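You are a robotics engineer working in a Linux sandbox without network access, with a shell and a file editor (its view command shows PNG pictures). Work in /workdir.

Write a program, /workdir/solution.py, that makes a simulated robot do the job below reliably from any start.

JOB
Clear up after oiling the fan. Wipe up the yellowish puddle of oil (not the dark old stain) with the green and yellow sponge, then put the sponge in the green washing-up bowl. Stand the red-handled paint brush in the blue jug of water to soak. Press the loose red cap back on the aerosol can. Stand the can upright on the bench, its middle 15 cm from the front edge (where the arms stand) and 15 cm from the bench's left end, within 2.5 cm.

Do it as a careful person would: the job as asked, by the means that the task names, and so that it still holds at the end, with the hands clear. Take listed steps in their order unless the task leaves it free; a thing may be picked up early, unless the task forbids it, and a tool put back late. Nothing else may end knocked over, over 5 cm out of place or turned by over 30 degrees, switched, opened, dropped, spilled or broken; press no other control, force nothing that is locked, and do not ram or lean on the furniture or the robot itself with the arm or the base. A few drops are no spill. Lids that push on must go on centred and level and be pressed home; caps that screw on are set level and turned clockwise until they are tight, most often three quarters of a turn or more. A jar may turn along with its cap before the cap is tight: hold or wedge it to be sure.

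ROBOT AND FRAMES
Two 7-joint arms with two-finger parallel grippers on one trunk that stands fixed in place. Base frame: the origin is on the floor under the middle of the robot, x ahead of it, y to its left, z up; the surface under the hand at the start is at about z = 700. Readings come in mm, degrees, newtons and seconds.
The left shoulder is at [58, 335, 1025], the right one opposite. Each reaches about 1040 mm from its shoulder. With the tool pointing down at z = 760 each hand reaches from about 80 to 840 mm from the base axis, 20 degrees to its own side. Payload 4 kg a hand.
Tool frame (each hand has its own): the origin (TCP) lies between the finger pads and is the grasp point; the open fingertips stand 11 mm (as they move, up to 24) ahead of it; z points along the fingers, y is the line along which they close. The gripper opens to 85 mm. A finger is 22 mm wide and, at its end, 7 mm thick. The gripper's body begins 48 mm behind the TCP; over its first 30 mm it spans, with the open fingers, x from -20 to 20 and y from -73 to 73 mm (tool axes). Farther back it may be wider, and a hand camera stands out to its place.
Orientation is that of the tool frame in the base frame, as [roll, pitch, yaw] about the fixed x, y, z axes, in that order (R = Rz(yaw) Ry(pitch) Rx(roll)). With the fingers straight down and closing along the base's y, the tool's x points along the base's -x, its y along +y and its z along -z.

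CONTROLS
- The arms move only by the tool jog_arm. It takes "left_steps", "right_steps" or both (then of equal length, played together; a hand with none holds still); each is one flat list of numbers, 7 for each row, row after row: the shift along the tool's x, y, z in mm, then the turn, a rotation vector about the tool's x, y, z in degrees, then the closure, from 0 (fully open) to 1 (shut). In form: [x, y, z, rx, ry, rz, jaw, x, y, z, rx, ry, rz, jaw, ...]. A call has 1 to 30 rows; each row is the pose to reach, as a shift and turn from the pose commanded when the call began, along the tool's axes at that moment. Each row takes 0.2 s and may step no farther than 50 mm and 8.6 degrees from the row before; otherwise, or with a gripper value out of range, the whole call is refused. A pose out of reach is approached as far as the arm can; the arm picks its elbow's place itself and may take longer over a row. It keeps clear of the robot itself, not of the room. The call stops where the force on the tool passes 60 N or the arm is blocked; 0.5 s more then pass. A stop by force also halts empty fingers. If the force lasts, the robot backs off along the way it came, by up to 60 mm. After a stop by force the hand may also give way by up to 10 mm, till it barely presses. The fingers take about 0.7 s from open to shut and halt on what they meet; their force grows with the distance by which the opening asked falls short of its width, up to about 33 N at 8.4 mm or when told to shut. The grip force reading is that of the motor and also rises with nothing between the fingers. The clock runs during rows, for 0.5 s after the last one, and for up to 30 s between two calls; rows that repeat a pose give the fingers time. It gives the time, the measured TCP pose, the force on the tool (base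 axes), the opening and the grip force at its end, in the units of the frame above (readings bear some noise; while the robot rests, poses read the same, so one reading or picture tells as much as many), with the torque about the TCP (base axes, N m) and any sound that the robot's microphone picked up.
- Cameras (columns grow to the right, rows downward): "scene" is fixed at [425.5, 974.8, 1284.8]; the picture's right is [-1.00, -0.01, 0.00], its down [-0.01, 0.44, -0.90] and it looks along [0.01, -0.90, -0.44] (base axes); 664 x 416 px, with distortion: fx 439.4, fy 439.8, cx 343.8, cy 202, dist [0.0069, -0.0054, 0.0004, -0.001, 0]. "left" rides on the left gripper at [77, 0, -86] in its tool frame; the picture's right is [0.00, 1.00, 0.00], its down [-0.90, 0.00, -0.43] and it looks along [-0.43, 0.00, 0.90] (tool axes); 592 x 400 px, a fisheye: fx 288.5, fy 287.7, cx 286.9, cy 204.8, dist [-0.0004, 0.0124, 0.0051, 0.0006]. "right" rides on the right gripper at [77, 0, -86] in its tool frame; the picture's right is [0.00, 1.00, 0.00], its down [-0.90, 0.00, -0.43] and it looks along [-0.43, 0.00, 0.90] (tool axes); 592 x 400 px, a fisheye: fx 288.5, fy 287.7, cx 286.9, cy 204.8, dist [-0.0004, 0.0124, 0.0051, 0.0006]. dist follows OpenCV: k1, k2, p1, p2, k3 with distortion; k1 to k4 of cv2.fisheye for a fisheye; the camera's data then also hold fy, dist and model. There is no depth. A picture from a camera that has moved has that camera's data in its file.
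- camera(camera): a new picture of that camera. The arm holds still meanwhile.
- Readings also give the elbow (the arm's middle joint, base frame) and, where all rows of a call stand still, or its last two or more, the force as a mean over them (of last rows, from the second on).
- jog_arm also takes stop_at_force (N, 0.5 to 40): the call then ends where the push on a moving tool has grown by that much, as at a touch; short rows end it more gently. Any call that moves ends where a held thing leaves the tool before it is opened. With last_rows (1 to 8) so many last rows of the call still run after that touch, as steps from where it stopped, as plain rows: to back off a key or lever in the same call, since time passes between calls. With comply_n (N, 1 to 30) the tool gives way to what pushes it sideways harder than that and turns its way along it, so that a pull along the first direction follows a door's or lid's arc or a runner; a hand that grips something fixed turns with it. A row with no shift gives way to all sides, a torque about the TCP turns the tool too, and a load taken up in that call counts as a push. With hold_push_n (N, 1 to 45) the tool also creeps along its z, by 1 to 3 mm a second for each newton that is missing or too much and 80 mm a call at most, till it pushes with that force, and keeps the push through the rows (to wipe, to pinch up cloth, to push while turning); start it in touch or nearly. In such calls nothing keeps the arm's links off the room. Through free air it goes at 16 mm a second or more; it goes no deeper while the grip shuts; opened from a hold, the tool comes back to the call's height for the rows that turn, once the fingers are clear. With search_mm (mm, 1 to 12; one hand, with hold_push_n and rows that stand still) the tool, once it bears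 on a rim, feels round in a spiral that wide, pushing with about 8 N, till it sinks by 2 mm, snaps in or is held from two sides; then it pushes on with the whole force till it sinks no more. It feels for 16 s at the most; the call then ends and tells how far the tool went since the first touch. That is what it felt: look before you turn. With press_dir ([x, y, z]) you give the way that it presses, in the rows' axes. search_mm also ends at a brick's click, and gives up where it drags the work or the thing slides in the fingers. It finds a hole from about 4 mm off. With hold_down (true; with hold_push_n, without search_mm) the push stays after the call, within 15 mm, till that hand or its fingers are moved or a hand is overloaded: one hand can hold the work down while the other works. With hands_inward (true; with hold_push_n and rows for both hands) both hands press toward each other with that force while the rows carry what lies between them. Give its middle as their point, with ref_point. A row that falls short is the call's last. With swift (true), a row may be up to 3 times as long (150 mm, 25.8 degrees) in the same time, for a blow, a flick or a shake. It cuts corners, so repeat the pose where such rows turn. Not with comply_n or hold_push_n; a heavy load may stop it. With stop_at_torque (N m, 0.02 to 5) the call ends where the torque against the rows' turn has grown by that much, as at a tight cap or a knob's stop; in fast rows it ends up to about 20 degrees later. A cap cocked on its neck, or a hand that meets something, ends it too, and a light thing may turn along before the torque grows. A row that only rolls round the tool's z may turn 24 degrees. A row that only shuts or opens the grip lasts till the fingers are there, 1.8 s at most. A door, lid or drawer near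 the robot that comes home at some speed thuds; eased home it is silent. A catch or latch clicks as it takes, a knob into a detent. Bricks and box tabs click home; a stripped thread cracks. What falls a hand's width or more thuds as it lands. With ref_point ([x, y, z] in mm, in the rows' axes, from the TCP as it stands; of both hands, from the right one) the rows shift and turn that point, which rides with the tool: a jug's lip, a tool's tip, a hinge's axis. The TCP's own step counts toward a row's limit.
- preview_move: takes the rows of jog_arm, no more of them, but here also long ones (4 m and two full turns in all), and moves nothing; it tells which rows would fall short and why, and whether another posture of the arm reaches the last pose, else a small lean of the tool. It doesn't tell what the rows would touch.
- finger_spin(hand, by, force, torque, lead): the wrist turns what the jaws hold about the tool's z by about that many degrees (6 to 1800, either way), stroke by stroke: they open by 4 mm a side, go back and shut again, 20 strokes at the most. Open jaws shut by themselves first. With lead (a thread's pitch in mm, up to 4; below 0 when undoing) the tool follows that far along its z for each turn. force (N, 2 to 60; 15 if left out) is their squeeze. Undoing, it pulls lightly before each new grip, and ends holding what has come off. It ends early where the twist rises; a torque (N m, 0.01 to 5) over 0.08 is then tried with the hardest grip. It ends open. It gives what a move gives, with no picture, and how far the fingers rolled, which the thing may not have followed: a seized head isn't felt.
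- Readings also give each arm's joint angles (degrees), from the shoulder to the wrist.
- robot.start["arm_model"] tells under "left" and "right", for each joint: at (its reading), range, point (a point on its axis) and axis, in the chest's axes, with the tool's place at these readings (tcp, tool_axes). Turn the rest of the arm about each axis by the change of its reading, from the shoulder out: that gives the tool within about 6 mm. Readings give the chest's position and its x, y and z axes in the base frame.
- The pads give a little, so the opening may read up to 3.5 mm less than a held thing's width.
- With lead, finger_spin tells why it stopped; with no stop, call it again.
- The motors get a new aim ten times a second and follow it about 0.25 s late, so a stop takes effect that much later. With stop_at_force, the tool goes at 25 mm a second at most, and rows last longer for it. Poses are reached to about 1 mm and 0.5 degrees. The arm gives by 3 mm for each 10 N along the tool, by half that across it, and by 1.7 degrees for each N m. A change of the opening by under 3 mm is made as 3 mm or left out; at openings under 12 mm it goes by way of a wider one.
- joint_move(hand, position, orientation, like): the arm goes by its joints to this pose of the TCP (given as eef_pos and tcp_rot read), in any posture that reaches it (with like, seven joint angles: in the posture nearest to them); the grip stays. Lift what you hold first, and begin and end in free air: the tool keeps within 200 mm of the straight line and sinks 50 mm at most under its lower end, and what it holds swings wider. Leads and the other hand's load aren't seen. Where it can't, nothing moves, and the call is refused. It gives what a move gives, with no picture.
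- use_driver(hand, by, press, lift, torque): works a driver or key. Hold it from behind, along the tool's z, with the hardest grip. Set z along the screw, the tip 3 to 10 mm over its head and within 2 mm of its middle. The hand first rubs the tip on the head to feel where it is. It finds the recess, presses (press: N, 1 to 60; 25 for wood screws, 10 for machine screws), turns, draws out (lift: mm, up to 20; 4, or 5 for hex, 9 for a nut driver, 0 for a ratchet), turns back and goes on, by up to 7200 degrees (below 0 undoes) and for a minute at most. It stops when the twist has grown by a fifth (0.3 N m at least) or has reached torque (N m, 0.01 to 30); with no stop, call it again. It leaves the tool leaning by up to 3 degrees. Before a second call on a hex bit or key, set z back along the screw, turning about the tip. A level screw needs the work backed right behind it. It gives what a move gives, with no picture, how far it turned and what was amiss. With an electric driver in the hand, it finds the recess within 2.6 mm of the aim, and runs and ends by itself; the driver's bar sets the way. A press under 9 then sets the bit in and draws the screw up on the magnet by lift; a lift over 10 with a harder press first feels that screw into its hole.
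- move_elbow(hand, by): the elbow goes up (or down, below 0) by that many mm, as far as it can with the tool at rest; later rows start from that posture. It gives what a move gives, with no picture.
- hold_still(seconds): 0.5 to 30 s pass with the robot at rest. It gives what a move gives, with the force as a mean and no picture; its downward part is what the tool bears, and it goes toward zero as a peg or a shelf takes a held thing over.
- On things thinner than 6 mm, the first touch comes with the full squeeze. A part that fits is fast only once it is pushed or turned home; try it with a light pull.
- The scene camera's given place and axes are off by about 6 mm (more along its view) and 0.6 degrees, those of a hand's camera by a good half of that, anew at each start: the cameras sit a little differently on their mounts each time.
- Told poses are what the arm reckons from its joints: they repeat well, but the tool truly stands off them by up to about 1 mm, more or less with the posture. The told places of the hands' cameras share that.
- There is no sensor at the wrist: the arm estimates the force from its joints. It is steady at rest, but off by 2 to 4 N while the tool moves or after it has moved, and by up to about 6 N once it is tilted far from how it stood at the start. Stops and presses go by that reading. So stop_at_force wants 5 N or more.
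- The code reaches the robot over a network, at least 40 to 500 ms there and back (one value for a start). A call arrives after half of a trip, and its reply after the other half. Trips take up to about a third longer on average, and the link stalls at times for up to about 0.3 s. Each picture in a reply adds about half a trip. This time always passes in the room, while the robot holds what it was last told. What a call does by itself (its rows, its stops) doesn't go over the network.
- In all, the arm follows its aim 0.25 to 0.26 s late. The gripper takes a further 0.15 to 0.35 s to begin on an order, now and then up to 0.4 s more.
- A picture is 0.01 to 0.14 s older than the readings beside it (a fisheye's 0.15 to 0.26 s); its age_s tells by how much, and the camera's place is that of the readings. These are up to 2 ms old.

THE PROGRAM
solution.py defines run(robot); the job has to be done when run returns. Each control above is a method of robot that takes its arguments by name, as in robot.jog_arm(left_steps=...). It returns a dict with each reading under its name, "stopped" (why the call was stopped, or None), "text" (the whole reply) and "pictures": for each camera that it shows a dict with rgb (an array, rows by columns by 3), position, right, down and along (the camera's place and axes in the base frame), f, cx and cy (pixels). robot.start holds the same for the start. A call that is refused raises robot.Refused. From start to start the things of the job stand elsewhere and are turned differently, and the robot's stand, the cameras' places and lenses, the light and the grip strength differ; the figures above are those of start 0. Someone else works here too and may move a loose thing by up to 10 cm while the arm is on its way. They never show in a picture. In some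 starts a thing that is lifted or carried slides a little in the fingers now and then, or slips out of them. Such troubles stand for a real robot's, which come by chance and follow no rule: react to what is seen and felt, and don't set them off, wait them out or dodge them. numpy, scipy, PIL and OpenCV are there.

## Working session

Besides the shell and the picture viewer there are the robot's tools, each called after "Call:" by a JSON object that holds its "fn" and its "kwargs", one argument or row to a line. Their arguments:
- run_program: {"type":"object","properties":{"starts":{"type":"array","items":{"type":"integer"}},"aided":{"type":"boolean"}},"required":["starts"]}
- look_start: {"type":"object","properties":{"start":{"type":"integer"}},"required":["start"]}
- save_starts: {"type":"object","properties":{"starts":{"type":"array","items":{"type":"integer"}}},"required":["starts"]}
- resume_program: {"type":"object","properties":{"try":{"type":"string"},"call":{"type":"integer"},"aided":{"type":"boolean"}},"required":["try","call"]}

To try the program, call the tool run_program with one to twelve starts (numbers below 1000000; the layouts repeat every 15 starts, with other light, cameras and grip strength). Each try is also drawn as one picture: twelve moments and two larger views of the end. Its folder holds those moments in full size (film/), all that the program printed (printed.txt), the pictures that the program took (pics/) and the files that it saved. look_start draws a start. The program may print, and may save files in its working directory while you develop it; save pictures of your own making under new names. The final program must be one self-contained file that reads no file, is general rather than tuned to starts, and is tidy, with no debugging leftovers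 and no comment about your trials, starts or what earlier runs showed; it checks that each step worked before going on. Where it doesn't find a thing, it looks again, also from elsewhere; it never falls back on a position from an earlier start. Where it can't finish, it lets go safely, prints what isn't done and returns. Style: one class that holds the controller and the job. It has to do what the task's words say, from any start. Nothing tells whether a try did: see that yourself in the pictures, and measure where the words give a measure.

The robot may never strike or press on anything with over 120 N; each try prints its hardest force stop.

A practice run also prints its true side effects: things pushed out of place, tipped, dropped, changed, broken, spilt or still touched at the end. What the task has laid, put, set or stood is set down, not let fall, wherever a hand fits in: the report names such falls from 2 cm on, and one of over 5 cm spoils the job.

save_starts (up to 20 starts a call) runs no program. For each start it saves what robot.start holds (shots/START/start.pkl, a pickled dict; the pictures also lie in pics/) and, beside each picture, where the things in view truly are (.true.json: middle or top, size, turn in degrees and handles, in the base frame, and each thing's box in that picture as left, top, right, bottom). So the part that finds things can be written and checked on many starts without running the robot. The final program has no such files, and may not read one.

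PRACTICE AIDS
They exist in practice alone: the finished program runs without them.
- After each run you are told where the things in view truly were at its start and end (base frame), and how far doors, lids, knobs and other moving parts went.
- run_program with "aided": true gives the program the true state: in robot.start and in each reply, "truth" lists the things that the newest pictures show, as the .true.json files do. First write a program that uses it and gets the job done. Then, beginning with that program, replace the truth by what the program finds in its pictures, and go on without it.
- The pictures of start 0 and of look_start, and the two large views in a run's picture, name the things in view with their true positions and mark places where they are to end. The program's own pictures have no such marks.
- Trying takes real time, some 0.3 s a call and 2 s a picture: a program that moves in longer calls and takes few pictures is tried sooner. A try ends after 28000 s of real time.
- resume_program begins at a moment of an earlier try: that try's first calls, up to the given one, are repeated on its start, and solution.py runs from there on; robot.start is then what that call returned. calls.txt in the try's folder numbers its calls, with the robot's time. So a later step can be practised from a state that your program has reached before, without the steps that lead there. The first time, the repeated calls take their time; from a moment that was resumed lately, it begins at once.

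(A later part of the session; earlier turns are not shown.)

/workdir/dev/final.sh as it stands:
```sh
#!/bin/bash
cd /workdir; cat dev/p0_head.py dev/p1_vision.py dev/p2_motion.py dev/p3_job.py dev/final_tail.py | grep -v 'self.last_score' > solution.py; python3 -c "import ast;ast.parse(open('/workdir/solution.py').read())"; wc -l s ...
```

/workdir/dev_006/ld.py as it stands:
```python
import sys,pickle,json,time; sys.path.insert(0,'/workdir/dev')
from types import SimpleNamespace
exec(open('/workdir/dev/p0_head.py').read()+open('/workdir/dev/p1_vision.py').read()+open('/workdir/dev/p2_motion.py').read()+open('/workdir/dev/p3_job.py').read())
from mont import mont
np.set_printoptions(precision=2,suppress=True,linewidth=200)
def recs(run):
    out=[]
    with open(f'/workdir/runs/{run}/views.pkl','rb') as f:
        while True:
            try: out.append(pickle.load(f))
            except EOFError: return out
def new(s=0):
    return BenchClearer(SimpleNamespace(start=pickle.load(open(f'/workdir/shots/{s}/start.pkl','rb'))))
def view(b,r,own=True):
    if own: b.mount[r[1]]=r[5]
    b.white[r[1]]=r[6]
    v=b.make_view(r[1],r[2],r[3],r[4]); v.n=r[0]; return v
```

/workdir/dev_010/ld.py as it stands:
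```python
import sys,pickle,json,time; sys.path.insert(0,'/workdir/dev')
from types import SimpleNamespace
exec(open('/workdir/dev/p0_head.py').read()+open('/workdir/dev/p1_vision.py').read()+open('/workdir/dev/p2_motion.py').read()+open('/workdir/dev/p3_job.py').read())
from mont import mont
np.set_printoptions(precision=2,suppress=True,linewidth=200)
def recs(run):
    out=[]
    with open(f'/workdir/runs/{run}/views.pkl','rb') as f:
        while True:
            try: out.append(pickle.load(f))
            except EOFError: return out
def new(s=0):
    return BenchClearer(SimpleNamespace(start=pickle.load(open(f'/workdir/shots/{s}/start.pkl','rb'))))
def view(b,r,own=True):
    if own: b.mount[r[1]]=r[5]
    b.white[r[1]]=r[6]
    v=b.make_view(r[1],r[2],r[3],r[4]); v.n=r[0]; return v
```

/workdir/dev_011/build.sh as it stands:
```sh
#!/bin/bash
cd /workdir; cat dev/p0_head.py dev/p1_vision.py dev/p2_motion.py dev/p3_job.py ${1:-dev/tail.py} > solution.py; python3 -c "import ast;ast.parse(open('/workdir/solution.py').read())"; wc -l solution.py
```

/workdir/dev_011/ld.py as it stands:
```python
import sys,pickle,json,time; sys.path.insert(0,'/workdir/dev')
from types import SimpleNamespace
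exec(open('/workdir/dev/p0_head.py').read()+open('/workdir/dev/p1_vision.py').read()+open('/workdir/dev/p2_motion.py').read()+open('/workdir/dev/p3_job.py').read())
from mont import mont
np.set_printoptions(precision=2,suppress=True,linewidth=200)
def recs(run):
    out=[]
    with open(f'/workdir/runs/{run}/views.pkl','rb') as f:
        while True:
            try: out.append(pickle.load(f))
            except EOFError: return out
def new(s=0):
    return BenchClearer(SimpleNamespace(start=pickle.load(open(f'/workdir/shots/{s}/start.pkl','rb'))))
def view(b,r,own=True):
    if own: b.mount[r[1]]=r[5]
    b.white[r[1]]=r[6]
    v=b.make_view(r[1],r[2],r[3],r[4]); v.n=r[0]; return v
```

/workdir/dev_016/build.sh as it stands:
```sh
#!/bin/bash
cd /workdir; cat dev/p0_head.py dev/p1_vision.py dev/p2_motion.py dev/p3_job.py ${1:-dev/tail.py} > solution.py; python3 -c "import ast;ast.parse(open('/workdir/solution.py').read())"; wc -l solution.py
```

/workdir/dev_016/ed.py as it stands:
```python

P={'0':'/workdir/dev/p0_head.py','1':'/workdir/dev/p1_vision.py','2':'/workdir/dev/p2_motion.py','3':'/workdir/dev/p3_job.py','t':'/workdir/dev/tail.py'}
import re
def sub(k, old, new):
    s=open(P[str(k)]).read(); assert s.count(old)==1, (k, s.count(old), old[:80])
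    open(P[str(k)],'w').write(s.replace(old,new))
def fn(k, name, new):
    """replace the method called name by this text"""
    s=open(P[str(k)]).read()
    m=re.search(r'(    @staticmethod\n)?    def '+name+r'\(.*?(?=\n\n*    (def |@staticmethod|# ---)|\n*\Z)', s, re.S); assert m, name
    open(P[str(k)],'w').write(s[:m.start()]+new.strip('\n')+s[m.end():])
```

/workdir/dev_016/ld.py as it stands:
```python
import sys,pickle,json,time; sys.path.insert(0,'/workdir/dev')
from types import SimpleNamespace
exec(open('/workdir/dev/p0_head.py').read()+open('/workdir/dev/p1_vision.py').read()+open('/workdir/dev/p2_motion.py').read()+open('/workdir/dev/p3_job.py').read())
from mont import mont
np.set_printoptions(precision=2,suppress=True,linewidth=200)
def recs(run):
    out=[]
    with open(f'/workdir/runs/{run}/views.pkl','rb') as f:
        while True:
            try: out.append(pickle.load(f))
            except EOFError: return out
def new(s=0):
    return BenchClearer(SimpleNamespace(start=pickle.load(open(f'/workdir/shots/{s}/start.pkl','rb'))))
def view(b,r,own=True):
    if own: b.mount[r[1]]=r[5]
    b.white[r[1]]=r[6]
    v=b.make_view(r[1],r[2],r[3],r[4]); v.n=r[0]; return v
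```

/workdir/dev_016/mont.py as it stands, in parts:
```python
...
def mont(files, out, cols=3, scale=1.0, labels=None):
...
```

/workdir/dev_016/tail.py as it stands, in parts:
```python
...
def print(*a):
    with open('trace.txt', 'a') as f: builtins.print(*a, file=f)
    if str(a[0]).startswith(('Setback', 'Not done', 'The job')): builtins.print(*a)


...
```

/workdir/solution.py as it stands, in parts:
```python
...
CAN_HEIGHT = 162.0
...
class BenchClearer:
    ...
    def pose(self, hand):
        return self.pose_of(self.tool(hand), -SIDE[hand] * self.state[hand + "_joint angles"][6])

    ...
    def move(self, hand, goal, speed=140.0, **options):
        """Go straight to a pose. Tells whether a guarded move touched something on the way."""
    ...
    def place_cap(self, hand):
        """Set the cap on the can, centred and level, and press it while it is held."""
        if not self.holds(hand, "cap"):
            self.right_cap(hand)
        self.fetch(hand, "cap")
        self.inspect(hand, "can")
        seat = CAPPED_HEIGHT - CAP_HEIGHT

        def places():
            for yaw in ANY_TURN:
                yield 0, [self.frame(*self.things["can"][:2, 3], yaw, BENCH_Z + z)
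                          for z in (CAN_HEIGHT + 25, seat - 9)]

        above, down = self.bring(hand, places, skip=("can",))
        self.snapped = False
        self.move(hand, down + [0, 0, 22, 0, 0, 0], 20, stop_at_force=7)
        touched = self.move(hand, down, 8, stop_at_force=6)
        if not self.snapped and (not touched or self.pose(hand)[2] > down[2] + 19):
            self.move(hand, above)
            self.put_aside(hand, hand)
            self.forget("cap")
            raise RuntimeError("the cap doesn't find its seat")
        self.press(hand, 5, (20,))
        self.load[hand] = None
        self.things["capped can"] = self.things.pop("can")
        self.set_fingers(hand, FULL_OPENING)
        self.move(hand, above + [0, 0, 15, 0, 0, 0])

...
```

View /tmp/m.png

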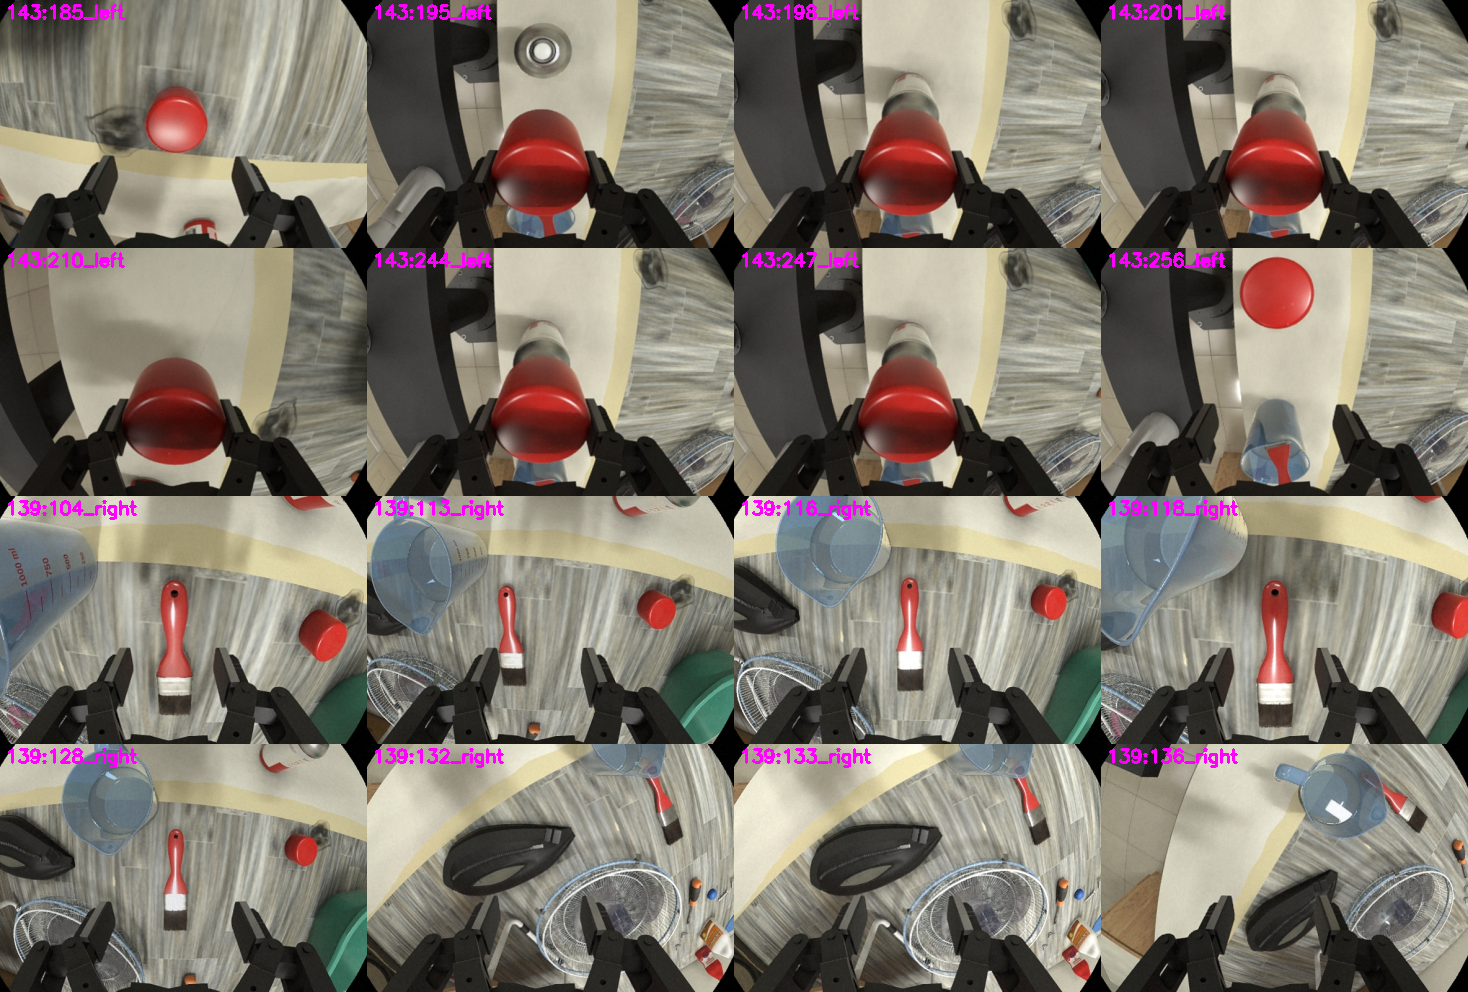

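```bash
cd /workdir; cat > dev/caps.py <<'E'
import glob,re
for f in sorted(glob.glob('/workdir/runs/01[3-6]_*/trace.txt')):
    t=open(f).read()
    for c in t.split('> place_cap')[1:]:
        c=c.split('= place_cap')[0].split('> press_cap')[0].split('> stand_can')[0].split('> withdraw')[0]
        sl=re.findall(r'SLID (\[.*?\])',c)
        j=re.findall(r'\[\S+ \S+ (\S+) \S+ \S+ \S+\] F\[\S+ \S+ (\S+)\] o\S+ g\S+ q\[.*?\] \[(6|7|10|20)\] ?(.*)',c)
        print(f.split('/')[3][4:].replace('start',''),sl,[(z,k,('T' if 'TOUCH' in e else '')+('S' if 'snap' in e else '')) for z,fz,k,e in j if k in('10','6','20')])
E
python3 dev/caps.py | tr -d "'"
```

```text
88 [] [(731.8, 10, )]
88 [] [(731.8, 10, ), (862.5, 6, T), (861.4, 20, TS)]
89 [] [(730.7, 10, ), (862.3, 6, T), (861.9, 20, )]
90 [] [(731.1, 10, ), (863.0, 6, T), (861.6, 20, TS)]
91 [] [(731.2, 10, ), (862.6, 6, T), (854.5, 20, )]
92 [] [(731.4, 10, ), (862.6, 6, T), (862.2, 20, )]
93 [] [(731.5, 10, ), (863.5, 6, T), (862.6, 20, )]
94 [] [(731.1, 10, ), (862.4, 6, T), (855.1, 20, )]
95 [] [(732.0, 10, ), (863.1, 6, T), (859.3, 20, S)]
96 [] [(731.7, 10, ), (863.0, 6, T), (861.6, 20, TS)]
97 [] [(731.7, 10, ), (863.1, 6, T), (862.0, 20, TS)]
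98 [] [(731.4, 10, ), (862.8, 6, T), (861.7, 20, TS)]
99 [] [(731.3, 10, ), (862.7, 6, T), (856.6, 20, S)]
100 [] [(731.1, 10, ), (862.5, 6, T), (860.0, 20, )]
101 [[-3.4, -0.0, 5.0]] [(731.8, 10, ), (863.3, 6, T), (861.8, 20, TS)]
102 [] [(731.6, 10, ), (862.5, 6, T), (857.8, 20, S)]
103 [] [(731.8, 10, ), (862.6, 6, T), (860.7, 20, TS)]
104 [] [(731.5, 10, ), (862.7, 6, T), (861.2, 20, S)]
105 [] [(731.2, 10, ), (862.4, 6, T), (853.7, 20, )]
106 [] [(731.3, 10, ), (862.4, 6, T), (861.1, 20, S)]
107 [] [(731.2, 10, ), (863.5, 6, T), (858.4, 20, )]
108 [] [(730.3, 10, ), (862.4, 6, T), (857.8, 20, )]
109 [] [(731.9, 10, ), (864.0, 6, T), (860.8, 20, S)]
110 [] [(731.8, 10, ), (864.1, 6, T), (863.7, 20, )]
111 [] [(731.7, 10, ), (863.2, 6, T), (858.1, 20, S)]
112 [] [(731.3, 10, ), (862.6, 6, T), (856.1, 20, )]
113 [] [(730.9, 10, ), (863.3, 6, T), (861.9, 20, TS)]
114 [] [(731.9, 10, ), (863.2, 6, T), (855.1, 20, )]
115 [] [(731.4, 10, ), (863.0, 6, T), (861.4, 20, S)]
116 [] [(731.5, 10, ), (863.5, 6, T), (860.8, 20, TS)]
117 [] [(731.5, 10, ), (863.3, 6, T), (859.7, 20, )]
118 [] [(731.6, 10, ), (862.8, 6, T), (861.5, 20, T)]
119 [] [(731.0, 10, ), (862.6, 6, T), (852.8, 20, )]
120 [[-2.3, 0.0, 7.6]] [(731.3, 10, ), (867.0, 6, T), (858.7, 20, )]
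121 [] [(732.1, 10, ), (863.0, 6, T), (862.6, 20, )]
122 [] [(732.2, 10, ), (863.4, 6, T), (862.1, 20, S)]
123 [] [(731.4, 10, ), (863.2, 6, T), (861.0, 20, )]
124 [] [(731.6, 10, ), (864.7, 6, T), (857.6, 20, )]
125 [] [(732.8, 10, ), (863.6, 6, T), (863.1, 20, )]
126 [[-3.3, 0.0, 5.4]] [(732.0, 10, ), (863.8, 6, T), (856.3, 20, )]
127 [] [(731.1, 10, ), (862.1, 6, T), (855.7, 20, )]
128 [] [(731.9, 10, ), (863.4, 6, T), (861.4, 20, TS)]
129 [[-3.0, -0.0, 6.1]] [(731.6, 10, ), (863.4, 6, T), (860.4, 20, TS)]
130 [] [(732.3, 10, ), (863.0, 6, T), (861.9, 20, S)]
131 [] [(731.7, 10, ), (863.0, 6, T), (855.5, 20, S)]
132 [] [(732.0, 10, ), (863.8, 6, T), (859.0, 20, S)]
133 [[-1.6, -0.0, 10.1]] [(731.7, 10, ), (867.6, 6, T), (861.0, 20, S)]
134 [[-3.3, 0.0, 0.9]] [(731.5, 10, ), (863.8, 6, T), (862.0, 20, )]
135 [] [(731.4, 10, ), (862.5, 6, T), (855.3, 20, )]
```

```bash
cd /workdir/dev; python3 - <<'E'
from ed import *
sub(3,"for z in (CAN_HEIGHT + 25, seat - 9)]","for z in (CAN_HEIGHT + 25, seat - 16)]")
sub(3,"self.move(hand, down + [0, 0, 22, 0, 0, 0], 20, stop_at_force=7)","self.move(hand, down + [0, 0, 29, 0, 0, 0], 20, stop_at_force=7)")
sub(3,"self.pose(hand)[2] > down[2] + 19)","self.pose(hand)[2] > down[2] + 26)")
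E
cd ..; dev/build.sh; python3 dev/mock0.py 8; dev/final.sh; diff solution.py dev_016/final_017.py; cp solution.py dev_016/final_018.py
```

```text
1564 solution.py
The job is done.
261
1475 solution.py
1373c1373
<                           for z in (CAN_HEIGHT + 25, seat - 16)]
---
>                           for z in (CAN_HEIGHT + 25, seat - 9)]
1377c1377
<         self.move(hand, down + [0, 0, 29, 0, 0, 0], 20, stop_at_force=7)
---
>         self.move(hand, down + [0, 0, 22, 0, 0, 0], 20, stop_at_force=7)
1379c1379
<         if not self.snapped and (not touched or self.pose(hand)[2] > down[2] + 26):
---
>         if not self.snapped and (not touched or self.pose(hand)[2] > down[2] + 19):
```

Call:
{"fn": "run_program", "kwargs": {
  "starts": [148,149,150,151,152,153,154,155,156,157,158,159]
}}

```text
start 148: the program ran to its end; ended at 359 s after 189 calls; force stops 0; side effects: none; picture: runs/018_start148/film.png
truly, at the start (base frame, mm): sponge middle [757.0, -160.0, 716.0]; washing up bowl middle [684.0, 212.0, 775.0], turned -174.0 degrees; paint brush middle [598.0, -241.0, 708.0], turned 88.0 degrees; measuring jug middle [285.0, -474.0, 772.0], turned 79.0 degrees; penetrating oil can middle [351.0, -169.0, 781.0], turned -171.0 degrees; clear left end of the bench top [475.0, 80.0, 700.0], turned -90.0 degrees; lid middle [540.0, -70.0, 723.0], turned -90.0 degrees
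truly, at the end (base frame, mm): sponge middle [681.0, 212.0, 720.0]; washing up bowl middle [684.0, 212.0, 775.0], turned -174.0 degrees; paint brush middle [295.0, -472.0, 802.0], turned -132.0 degrees; measuring jug middle [285.0, -474.0, 772.0], turned 79.0 degrees; penetrating oil can middle [370.0, 201.0, 781.0], turned -171.0 degrees; clear left end of the bench top [475.0, 80.0, 700.0], turned -90.0 degrees; fourth rim clip of the small front guard middle [697.0, -473.0, 779.0], turned to 70.0 degrees (shut 0.0, open 70.0); lid middle [370.0, 201.0, 853.0], turned -48.0 degrees; fifth rim clip of the small front guard middle [705.0, -704.0, 779.0], turned to 70.0 degrees (shut 0.0, open 70.0); black sling bag middle [581.0, -746.0, 722.0]
truly, parts that move: fourth rim clip of the small front guard turns from 0 (shut) to 70 (open) degrees: 70 at the start, 70 to 70 on the way, 70 at the end; fifth rim clip of the small front guard turns from 0 (shut) to 70 (open) degrees: 70 at the start, 70 to 70 on the way, 70 at the end; third rim clip of the small front guard turns from 0 (shut) to 70 (open) degrees: 70 at the start, 70 to 70 on the way, 70 at the end
Setback: the brush slipped out of the right hand
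The job is done.

start 149: the program ran to its end; ended at 356 s after 197 calls; force stops 0; side effects: none; picture: runs/018_start149/film.png
truly, at the start (base frame, mm): sponge middle [819.0, -134.0, 716.0]; washing up bowl middle [856.0, 208.0, 775.0], turned 171.0 degrees; paint brush middle [728.0, -228.0, 708.0], turned -13.0 degrees; measuring jug middle [426.0, -542.0, 772.0], turned -56.0 degrees; penetrating oil can middle [458.0, -91.0, 781.0], turned 49.0 degrees; clear left end of the bench top [525.0, 130.0, 700.0], turned -90.0 degrees
truly, at the end (base frame, mm): sponge middle [829.0, 213.0, 720.0]; washing up bowl middle [856.0, 208.0, 775.0], turned 171.0 degrees; paint brush middle [412.0, -550.0, 801.0], turned 74.0 degrees; measuring jug middle [426.0, -542.0, 772.0], turned -56.0 degrees; penetrating oil can middle [420.0, 252.0, 781.0], turned 49.0 degrees; clear left end of the bench top [525.0, 130.0, 700.0], turned -90.0 degrees; lid middle [420.0, 252.0, 853.0], turned -101.0 degrees; fourth rim clip of the small front guard middle [747.0, -423.0, 779.0], turned to 70.0 degrees (shut 0.0, open 70.0); black sling bag middle [631.0, -696.0, 722.0]; fifth rim clip of the small front guard middle [755.0, -654.0, 779.0], turned to 70.0 degrees (shut 0.0, open 70.0)
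truly, parts that move: fourth rim clip of the small front guard turns from 0 (shut) to 70 (open) degrees: 70 at the start, 70 to 70 on the way, 70 at the end; fifth rim clip of the small front guard turns from 0 (shut) to 70 (open) degrees: 70 at the start, 70 to 70 on the way, 70 at the end; third rim clip of the small front guard turns from 0 (shut) to 70 (open) degrees: 70 at the start, 70 to 70 on the way, 70 at the end
The job is done.

start 150: the program ran to its end; ended at 382 s after 180 calls; force stops 0; side effects: none; picture: runs/018_start150/film.png
truly, at the start (base frame, mm): sponge middle [726.0, -188.0, 716.0]; washing up bowl middle [666.0, 276.0, 775.0], turned -5.0 degrees; paint brush middle [561.0, -172.0, 708.0], turned 76.0 degrees; measuring jug middle [313.0, -190.0, 772.0], turned 163.0 degrees; penetrating oil can middle [441.0, -35.0, 781.0], turned -79.0 degrees; clear left end of the bench top [475.0, 180.0, 700.0], turned -90.0 degrees; lid middle [540.0, 30.0, 723.0], turned -90.0 degrees
truly, at the end (base frame, mm): sponge middle [666.0, 268.0, 720.0]; washing up bowl middle [666.0, 276.0, 775.0], turned -5.0 degrees; paint brush middle [340.0, -211.0, 802.0], turned 127.0 degrees; measuring jug middle [313.0, -190.0, 772.0], turned 163.0 degrees; penetrating oil can middle [371.0, 301.0, 781.0], turned -78.0 degrees; clear left end of the bench top [475.0, 180.0, 700.0], turned -90.0 degrees; lid middle [371.0, 301.0, 853.0], turned -78.0 degrees; fifth rim clip of the small front guard middle [705.0, -604.0, 779.0], turned to 70.0 degrees (shut 0.0, open 70.0); black sling bag middle [581.0, -646.0, 722.0]; fourth rim clip of the small front guard middle [697.0, -373.0, 779.0], turned to 70.0 degrees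 (shut 0.0, open 70.0)
truly, parts that move: fifth rim clip of the small front guard turns from 0 (shut) to 70 (open) degrees: 70 at the start, 70 to 70 on the way, 70 at the end; fourth rim clip of the small front guard turns from 0 (shut) to 70 (open) degrees: 70 at the start, 70 to 70 on the way, 70 at the end; third rim clip of the small front guard turns from 0 (shut) to 70 (open) degrees: 70 at the start, 70 to 70 on the way, 70 at the end
The job is done.

start 151: the program ran to its end; ended at 365 s after 189 calls; force stops 0; side effects: none; picture: runs/018_start151/film.png
truly, at the start (base frame, mm): sponge middle [747.0, -282.0, 716.0]; washing up bowl middle [871.0, 189.0, 775.0], turned 102.0 degrees; paint brush middle [648.0, -246.0, 708.0], turned -140.0 degrees; measuring jug middle [386.0, -356.0, 772.0], turned 25.0 degrees; penetrating oil can middle [489.0, -152.0, 781.0], turned 167.0 degrees; clear left end of the bench top [525.0, 80.0, 700.0], turned -90.0 degrees; lid middle [590.0, -70.0, 723.0], turned -90.0 degrees
truly, at the end (base frame, mm): sponge middle [870.0, 188.0, 720.0]; washing up bowl middle [871.0, 189.0, 775.0], turned 102.0 degrees; paint brush middle [380.0, -382.0, 802.0], turned 109.0 degrees; measuring jug middle [386.0, -356.0, 772.0], turned 25.0 degrees; penetrating oil can middle [422.0, 203.0, 781.0], turned 167.0 degrees; clear left end of the bench top [525.0, 80.0, 700.0], turned -90.0 degrees; lid middle [422.0, 203.0, 853.0], turned -87.0 degrees; fourth rim clip of the small front guard middle [747.0, -473.0, 779.0], turned to 70.0 degrees (shut 0.0, open 70.0); black sling bag middle [631.0, -746.0, 722.0]; fifth rim clip of the small front guard middle [755.0, -704.0, 779.0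], turned to 70.0 degrees (shut 0.0, open 70.0)
truly, parts that move: fourth rim clip of the small front guard turns from 0 (shut) to 70 (open) degrees: 70 at the start, 70 to 70 on the way, 70 at the end; fifth rim clip of the small front guard turns from 0 (shut) to 70 (open) degrees: 70 at the start, 70 to 70 on the way, 70 at the end; third rim clip of the small front guard turns from 0 (shut) to 70 (open) degrees: 70 at the start, 70 to 70 on the way, 70 at the end
The job is done.

start 152: the program ran to its end; ended at 374 s after 174 calls; force stops 0; side effects: none; picture: runs/018_start152/film.png
truly, at the start (base frame, mm): sponge middle [574.0, -256.0, 716.0]; washing up bowl middle [753.0, 234.0, 775.0], turned -167.0 degrees; paint brush middle [679.0, -153.0, 708.0], turned 173.0 degrees; measuring jug middle [381.0, -378.0, 772.0], turned 161.0 degrees; penetrating oil can middle [410.0, -80.0, 781.0], turned -19.0 degrees; clear left end of the bench top [475.0, 130.0, 700.0], turned -90.0 degrees; lid middle [540.0, -20.0, 723.0], turned -90.0 degrees
truly, at the end (base frame, mm): sponge middle [750.0, 229.0, 720.0]; washing up bowl middle [753.0, 234.0, 775.0], turned -167.0 degrees; paint brush middle [401.0, -403.0, 802.0], turned 107.0 degrees; measuring jug middle [381.0, -378.0, 772.0], turned 161.0 degrees; penetrating oil can middle [372.0, 251.0, 781.0], turned -18.0 degrees; clear left end of the bench top [475.0, 130.0, 700.0], turned -90.0 degrees; lid middle [372.0, 251.0, 853.0], turned -80.0 degrees; fourth rim clip of the small front guard middle [697.0, -423.0, 779.0], turned to 70.0 degrees (shut 0.0, open 70.0); fifth rim clip of the small front guard middle [705.0, -654.0, 779.0], turned to 70.0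 degrees (shut 0.0, open 70.0); black sling bag middle [581.0, -696.0, 722.0]
truly, parts that move: fourth rim clip of the small front guard turns from 0 (shut) to 70 (open) degrees: 70 at the start, 70 to 70 on the way, 70 at the end; fifth rim clip of the small front guard turns from 0 (shut) to 70 (open) degrees: 70 at the start, 70 to 70 on the way, 70 at the end; third rim clip of the small front guard turns from 0 (shut) to 70 (open) degrees: 70 at the start, 70 to 70 on the way, 70 at the end
The job is done.

start 153: the program ran to its end; ended at 354 s after 192 calls; force stops 0; side effects: none; picture: runs/018_start153/film.png
truly, at the start (base frame, mm): sponge middle [859.0, -4.0, 716.0]; washing up bowl middle [778.0, 207.0, 775.0], turned 1.0 degrees; paint brush middle [691.0, -125.0, 708.0], turned 157.0 degrees; measuring jug middle [360.0, -498.0, 772.0], turned 77.0 degrees; penetrating oil can middle [430.0, -38.0, 781.0], turned -165.0 degrees; clear left end of the bench top [475.0, 180.0, 700.0], turned -90.0 degrees; lid middle [540.0, 30.0, 723.0], turned -90.0 degrees
truly, at the end (base frame, mm): sponge middle [774.0, 210.0, 720.0]; washing up bowl middle [778.0, 207.0, 775.0], turned 1.0 degrees; paint brush middle [352.0, -536.0, 799.0], turned 71.0 degrees; measuring jug middle [360.0, -498.0, 772.0], turned 77.0 degrees; penetrating oil can middle [373.0, 300.0, 781.0], turned -164.0 degrees; clear left end of the bench top [475.0, 180.0, 700.0], turned -90.0 degrees; lid middle [373.0, 300.0, 853.0], turned -92.0 degrees; fifth rim clip of the small front guard middle [705.0, -604.0, 779.0], turned to 70.0 degrees (shut 0.0, open 70.0); black sling bag middle [581.0, -646.0, 722.0]; fourth rim clip of the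 small front guard middle [697.0, -373.0, 779.0], turned to 70.0 degrees (shut 0.0, open 70.0)
truly, parts that move: fifth rim clip of the small front guard turns from 0 (shut) to 70 (open) degrees: 70 at the start, 70 to 70 on the way, 70 at the end; fourth rim clip of the small front guard turns from 0 (shut) to 70 (open) degrees: 70 at the start, 70 to 70 on the way, 70 at the end; third rim clip of the small front guard turns from 0 (shut) to 70 (open) degrees: 70 at the start, 70 to 70 on the way, 70 at the end; spray bottle trigger turns from 0 (shut) to 20 (open) degrees: -0 at the start, -0 to -0 on the way, -0 at the end
The job is done.

start 154: the program ran to its end; ended at 287 s after 164 calls; force stops 0; side effects: none; picture: runs/018_start154/film.png
truly, at the start (base frame, mm): sponge middle [638.0, -92.0, 716.0]; washing up bowl middle [833.0, 305.0, 775.0], turned 9.0 degrees; paint brush middle [660.0, -180.0, 708.0], turned 5.0 degrees; measuring jug middle [522.0, -334.0, 772.0], turned -170.0 degrees; penetrating oil can middle [405.0, -55.0, 781.0], turned 131.0 degrees; clear left end of the bench top [525.0, 180.0, 700.0], turned -90.0 degrees; lid middle [590.0, 30.0, 723.0], turned -90.0 degrees
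truly, at the end (base frame, mm): sponge middle [828.0, 303.0, 720.0]; washing up bowl middle [833.0, 305.0, 775.0], turned 9.0 degrees; paint brush middle [542.0, -312.0, 801.0], turned -108.0 degrees; measuring jug middle [522.0, -334.0, 772.0], turned -170.0 degrees; penetrating oil can middle [421.0, 302.0, 781.0], turned 131.0 degrees; clear left end of the bench top [525.0, 180.0, 700.0], turned -90.0 degrees; lid middle [421.0, 302.0, 853.0], turned -80.0 degrees; black sling bag middle [631.0, -646.0, 722.0]; fifth rim clip of the small front guard middle [755.0, -604.0, 779.0], turned to 70.0 degrees (shut 0.0, open 70.0); fourth rim clip of the small front guard middle [747.0, -373.0, 779.0], turned to 70.0 degrees (shut 0.0, open 70.0)
truly, parts that move: fifth rim clip of the small front guard turns from 0 (shut) to 70 (open) degrees: 70 at the start, 70 to 70 on the way, 70 at the end; fourth rim clip of the small front guard turns from 0 (shut) to 70 (open) degrees: 70 at the start, 70 to 70 on the way, 70 at the end; third rim clip of the small front guard turns from 0 (shut) to 70 (open) degrees: 70 at the start, 70 to 70 on the way, 70 at the end; left leg of the lap table turns from 0 (shut) to 97 (open) degrees: -0 at the start, -0 to -0 on the way, -0 at the end; first rim clip of the small front guard turns from 0 (shut) to 70 (open) degrees: 70 at the start, 70 to 70 on the way, 70 at the end
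The job is done.

start 155: the program ran to its end; ended at 306 s after 165 calls; force stops 0; side effects: none; picture: runs/018_start155/film.png
truly, at the start (base frame, mm): sponge middle [612.0, -194.0, 716.0]; washing up bowl middle [863.0, 53.0, 775.0], turned 94.0 degrees; paint brush middle [660.0, -280.0, 708.0], turned 5.0 degrees; measuring jug middle [340.0, -377.0, 772.0], turned 105.0 degrees; penetrating oil can middle [450.0, -170.0, 781.0], turned -90.0 degrees; clear left end of the bench top [525.0, 80.0, 700.0], turned -90.0 degrees; lid middle [590.0, -70.0, 723.0], turned -90.0 degrees
truly, at the end (base frame, mm): washing up bowl middle [863.0, 53.0, 775.0], turned 94.0 degrees; paint brush middle [351.0, -372.0, 801.0], turned -112.0 degrees; measuring jug middle [340.0, -377.0, 772.0], turned 105.0 degrees; penetrating oil can middle [422.0, 198.0, 781.0], turned -90.0 degrees; clear left end of the bench top [525.0, 80.0, 700.0], turned -90.0 degrees; lid middle [422.0, 198.0, 853.0], turned -95.0 degrees; fourth rim clip of the small front guard middle [747.0, -473.0, 779.0], turned to 70.0 degrees (shut 0.0, open 70.0); black sling bag middle [631.0, -746.0, 722.0]; fifth rim clip of the small front guard middle [755.0, -704.0, 779.0], turned to 70.0 degrees (shut 0.0, open 70.0)
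truly, parts that move: fourth rim clip of the small front guard turns from 0 (shut) to 70 (open) degrees: 70 at the start, 70 to 70 on the way, 70 at the end; fifth rim clip of the small front guard turns from 0 (shut) to 70 (open) degrees: 70 at the start, 70 to 70 on the way, 70 at the end; third rim clip of the small front guard turns from 0 (shut) to 70 (open) degrees: 70 at the start, 70 to 70 on the way, 70 at the end
The job is done.

start 156: the program ran to its end; ended at 454 s after 285 calls; force stops 0; side effects: none; picture: runs/018_start156/film.png
truly, at the start (base frame, mm): sponge middle [830.0, -247.0, 716.0]; washing up bowl middle [728.0, 248.0, 775.0], turned -174.0 degrees; paint brush middle [672.0, -191.0, 708.0], turned -165.0 degrees; measuring jug middle [361.0, -380.0, 772.0], turned 123.0 degrees; penetrating oil can middle [301.0, -94.0, 781.0], turned -112.0 degrees; clear left end of the bench top [475.0, 130.0, 700.0], turned -90.0 degrees; lid middle [540.0, -20.0, 723.0], turned -90.0 degrees
truly, at the end (base frame, mm): sponge middle [726.0, 249.0, 720.0]; washing up bowl middle [728.0, 248.0, 775.0], turned -174.0 degrees; paint brush middle [367.0, -413.0, 802.0], turned 83.0 degrees; measuring jug middle [361.0, -380.0, 772.0], turned 123.0 degrees; penetrating oil can middle [371.0, 250.0, 781.0], turned -112.0 degrees; clear left end of the bench top [475.0, 130.0, 700.0], turned -90.0 degrees; lid middle [371.0, 250.0, 853.0], turned -93.0 degrees; fourth rim clip of the small front guard middle [697.0, -423.0, 779.0], turned to 70.0 degrees (shut 0.0, open 70.0); fifth rim clip of the small front guard middle [705.0, -654.0, 779.0], turned to 70.0 degrees (shut 0.0, open 70.0); black sling bag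 middle [581.0, -696.0, 722.0]
truly, parts that move: fourth rim clip of the small front guard turns from 0 (shut) to 70 (open) degrees: 70 at the start, 70 to 70 on the way, 70 at the end; fifth rim clip of the small front guard turns from 0 (shut) to 70 (open) degrees: 70 at the start, 70 to 70 on the way, 70 at the end; third rim clip of the small front guard turns from 0 (shut) to 70 (open) degrees: 70 at the start, 70 to 70 on the way, 70 at the end
The job is done.

start 157: the program ran to its end; ended at 368 s after 191 calls; force stops 0; side effects: none; picture: runs/018_start157/film.png
truly, at the start (base frame, mm): sponge middle [771.0, 49.0, 716.0]; washing up bowl middle [840.0, 309.0, 775.0], turned 94.0 degrees; paint brush middle [652.0, -80.0, 708.0], turned 170.0 degrees; measuring jug middle [432.0, -217.0, 772.0], turned 106.0 degrees; penetrating oil can middle [433.0, 162.0, 781.0], turned -172.0 degrees; clear left end of the bench top [475.0, 180.0, 700.0], turned -90.0 degrees
truly, at the end (base frame, mm): washing up bowl middle [840.0, 309.0, 775.0], turned 94.0 degrees; paint brush middle [441.0, -211.0, 801.0], turned -107.0 degrees; measuring jug middle [432.0, -217.0, 772.0], turned 106.0 degrees; penetrating oil can middle [369.0, 305.0, 781.0], turned -173.0 degrees; clear left end of the bench top [475.0, 180.0, 700.0], turned -90.0 degrees; lid middle [369.0, 305.0, 853.0], turned -41.0 degrees; fifth rim clip of the small front guard middle [705.0, -604.0, 779.0], turned to 70.0 degrees (shut 0.0, open 70.0); black sling bag middle [581.0, -646.0, 722.0]; fourth rim clip of the small front guard middle [697.0, -373.0, 779.0], turned to 70.0 degrees (shut 0.0, open 70.0)
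truly, parts that move: fifth rim clip of the small front guard turns from 0 (shut) to 70 (open) degrees: 70 at the start, 70 to 70 on the way, 70 at the end; fourth rim clip of the small front guard turns from 0 (shut) to 70 (open) degrees: 70 at the start, 70 to 70 on the way, 70 at the end; third rim clip of the small front guard turns from 0 (shut) to 70 (open) degrees: 70 at the start, 70 to 70 on the way, 70 at the end
The job is done.

start 158: the program ran to its end; ended at 355 s after 182 calls; force stops 0; side effects: none; picture: runs/018_start158/film.png
truly, at the start (base frame, mm): sponge middle [899.0, 47.0, 716.0]; washing up bowl middle [859.0, 274.0, 775.0], turned 86.0 degrees; paint brush middle [574.0, -136.0, 708.0], turned 88.0 degrees; measuring jug middle [343.0, -323.0, 772.0], turned -110.0 degrees; penetrating oil can middle [353.0, -46.0, 781.0], turned 26.0 degrees; clear left end of the bench top [525.0, 180.0, 700.0], turned -90.0 degrees
truly, at the end (base frame, mm): washing up bowl middle [859.0, 274.0, 775.0], turned 86.0 degrees; paint brush middle [356.0, -328.0, 801.0], turned 111.0 degrees; measuring jug middle [343.0, -323.0, 772.0], turned -110.0 degrees; penetrating oil can middle [419.0, 304.0, 781.0], turned 26.0 degrees; clear left end of the bench top [525.0, 180.0, 700.0], turned -90.0 degrees; lid middle [419.0, 304.0, 853.0], turned -7.0 degrees; black sling bag middle [631.0, -646.0, 722.0]; fifth rim clip of the small front guard middle [755.0, -604.0, 779.0], turned to 70.0 degrees (shut 0.0, open 70.0); fourth rim clip of the small front guard middle [747.0, -373.0, 779.0], turned to 70.0 degrees (shut 0.0, open 70.0)
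truly, parts that move: fifth rim clip of the small front guard turns from 0 (shut) to 70 (open) degrees: 70 at the start, 70 to 70 on the way, 70 at the end; fourth rim clip of the small front guard turns from 0 (shut) to 70 (open) degrees: 70 at the start, 70 to 70 on the way, 70 at the end; third rim clip of the small front guard turns from 0 (shut) to 70 (open) degrees: 70 at the start, 70 to 70 on the way, 70 at the end; spray bottle trigger turns from 0 (shut) to 20 (open) degrees: -0 at the start, -0 to -0 on the way, -0 at the end
The job is done.

start 159: the program ran to its end; ended at 362 s after 182 calls; force stops 0; side effects: none; picture: runs/018_start159/film.png
truly, at the start (base frame, mm): sponge middle [922.0, -172.0, 716.0]; washing up bowl middle [785.0, 82.0, 775.0], turned -84.0 degrees; paint brush middle [501.0, -186.0, 708.0], turned 81.0 degrees; measuring jug middle [288.0, -357.0, 772.0], turned -88.0 degrees; penetrating oil can middle [287.0, -99.0, 781.0], turned 137.0 degrees; clear left end of the bench top [475.0, 130.0, 700.0], turned -90.0 degrees
truly, at the end (base frame, mm): sponge middle [781.0, 83.0, 720.0]; washing up bowl middle [785.0, 82.0, 775.0], turned -84.0 degrees; paint brush middle [283.0, -361.0, 800.0], turned 78.0 degrees; measuring jug middle [288.0, -357.0, 772.0], turned -88.0 degrees; penetrating oil can middle [372.0, 249.0, 781.0], turned 137.0 degrees; clear left end of the bench top [475.0, 130.0, 700.0], turned -90.0 degrees; lid middle [372.0, 249.0, 853.0], turned -67.0 degrees; fourth rim clip of the small front guard middle [697.0, -423.0, 779.0], turned to 70.0 degrees (shut 0.0, open 70.0); fifth rim clip of the small front guard middle [705.0, -654.0, 779.0], turned to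 70.0 degrees (shut 0.0, open 70.0); black sling bag middle [581.0, -696.0, 722.0]
truly, parts that move: fourth rim clip of the small front guard turns from 0 (shut) to 70 (open) degrees: 70 at the start, 70 to 70 on the way, 70 at the end; fifth rim clip of the small front guard turns from 0 (shut) to 70 (open) degrees: 70 at the start, 70 to 70 on the way, 70 at the end; third rim clip of the small front guard turns from 0 (shut) to 70 (open) degrees: 70 at the start, 70 to 70 on the way, 70 at the end; spray bottle trigger turns from 0 (shut) to 20 (open) degrees: -0 at the start, -0 to -0 on the way, -0 at the end
The job is done.
```

```bash
cd /workdir; python3 dev/verify.py 018; python3 - <<'E'
import sys,glob,os; sys.path.insert(0,'dev')
from ld import *
F=sorted(glob.glob('runs/018_start156/pics/*.png'))
F=[f for f in F if int(os.path.basename(f)[:3])>35]
print(len(F))
mont([cv2.imread(f) for f in F],'/tmp/m2.png',8,0.32,[os.path.basename(f)[:5] for f in F])
E
```

```text
71
```

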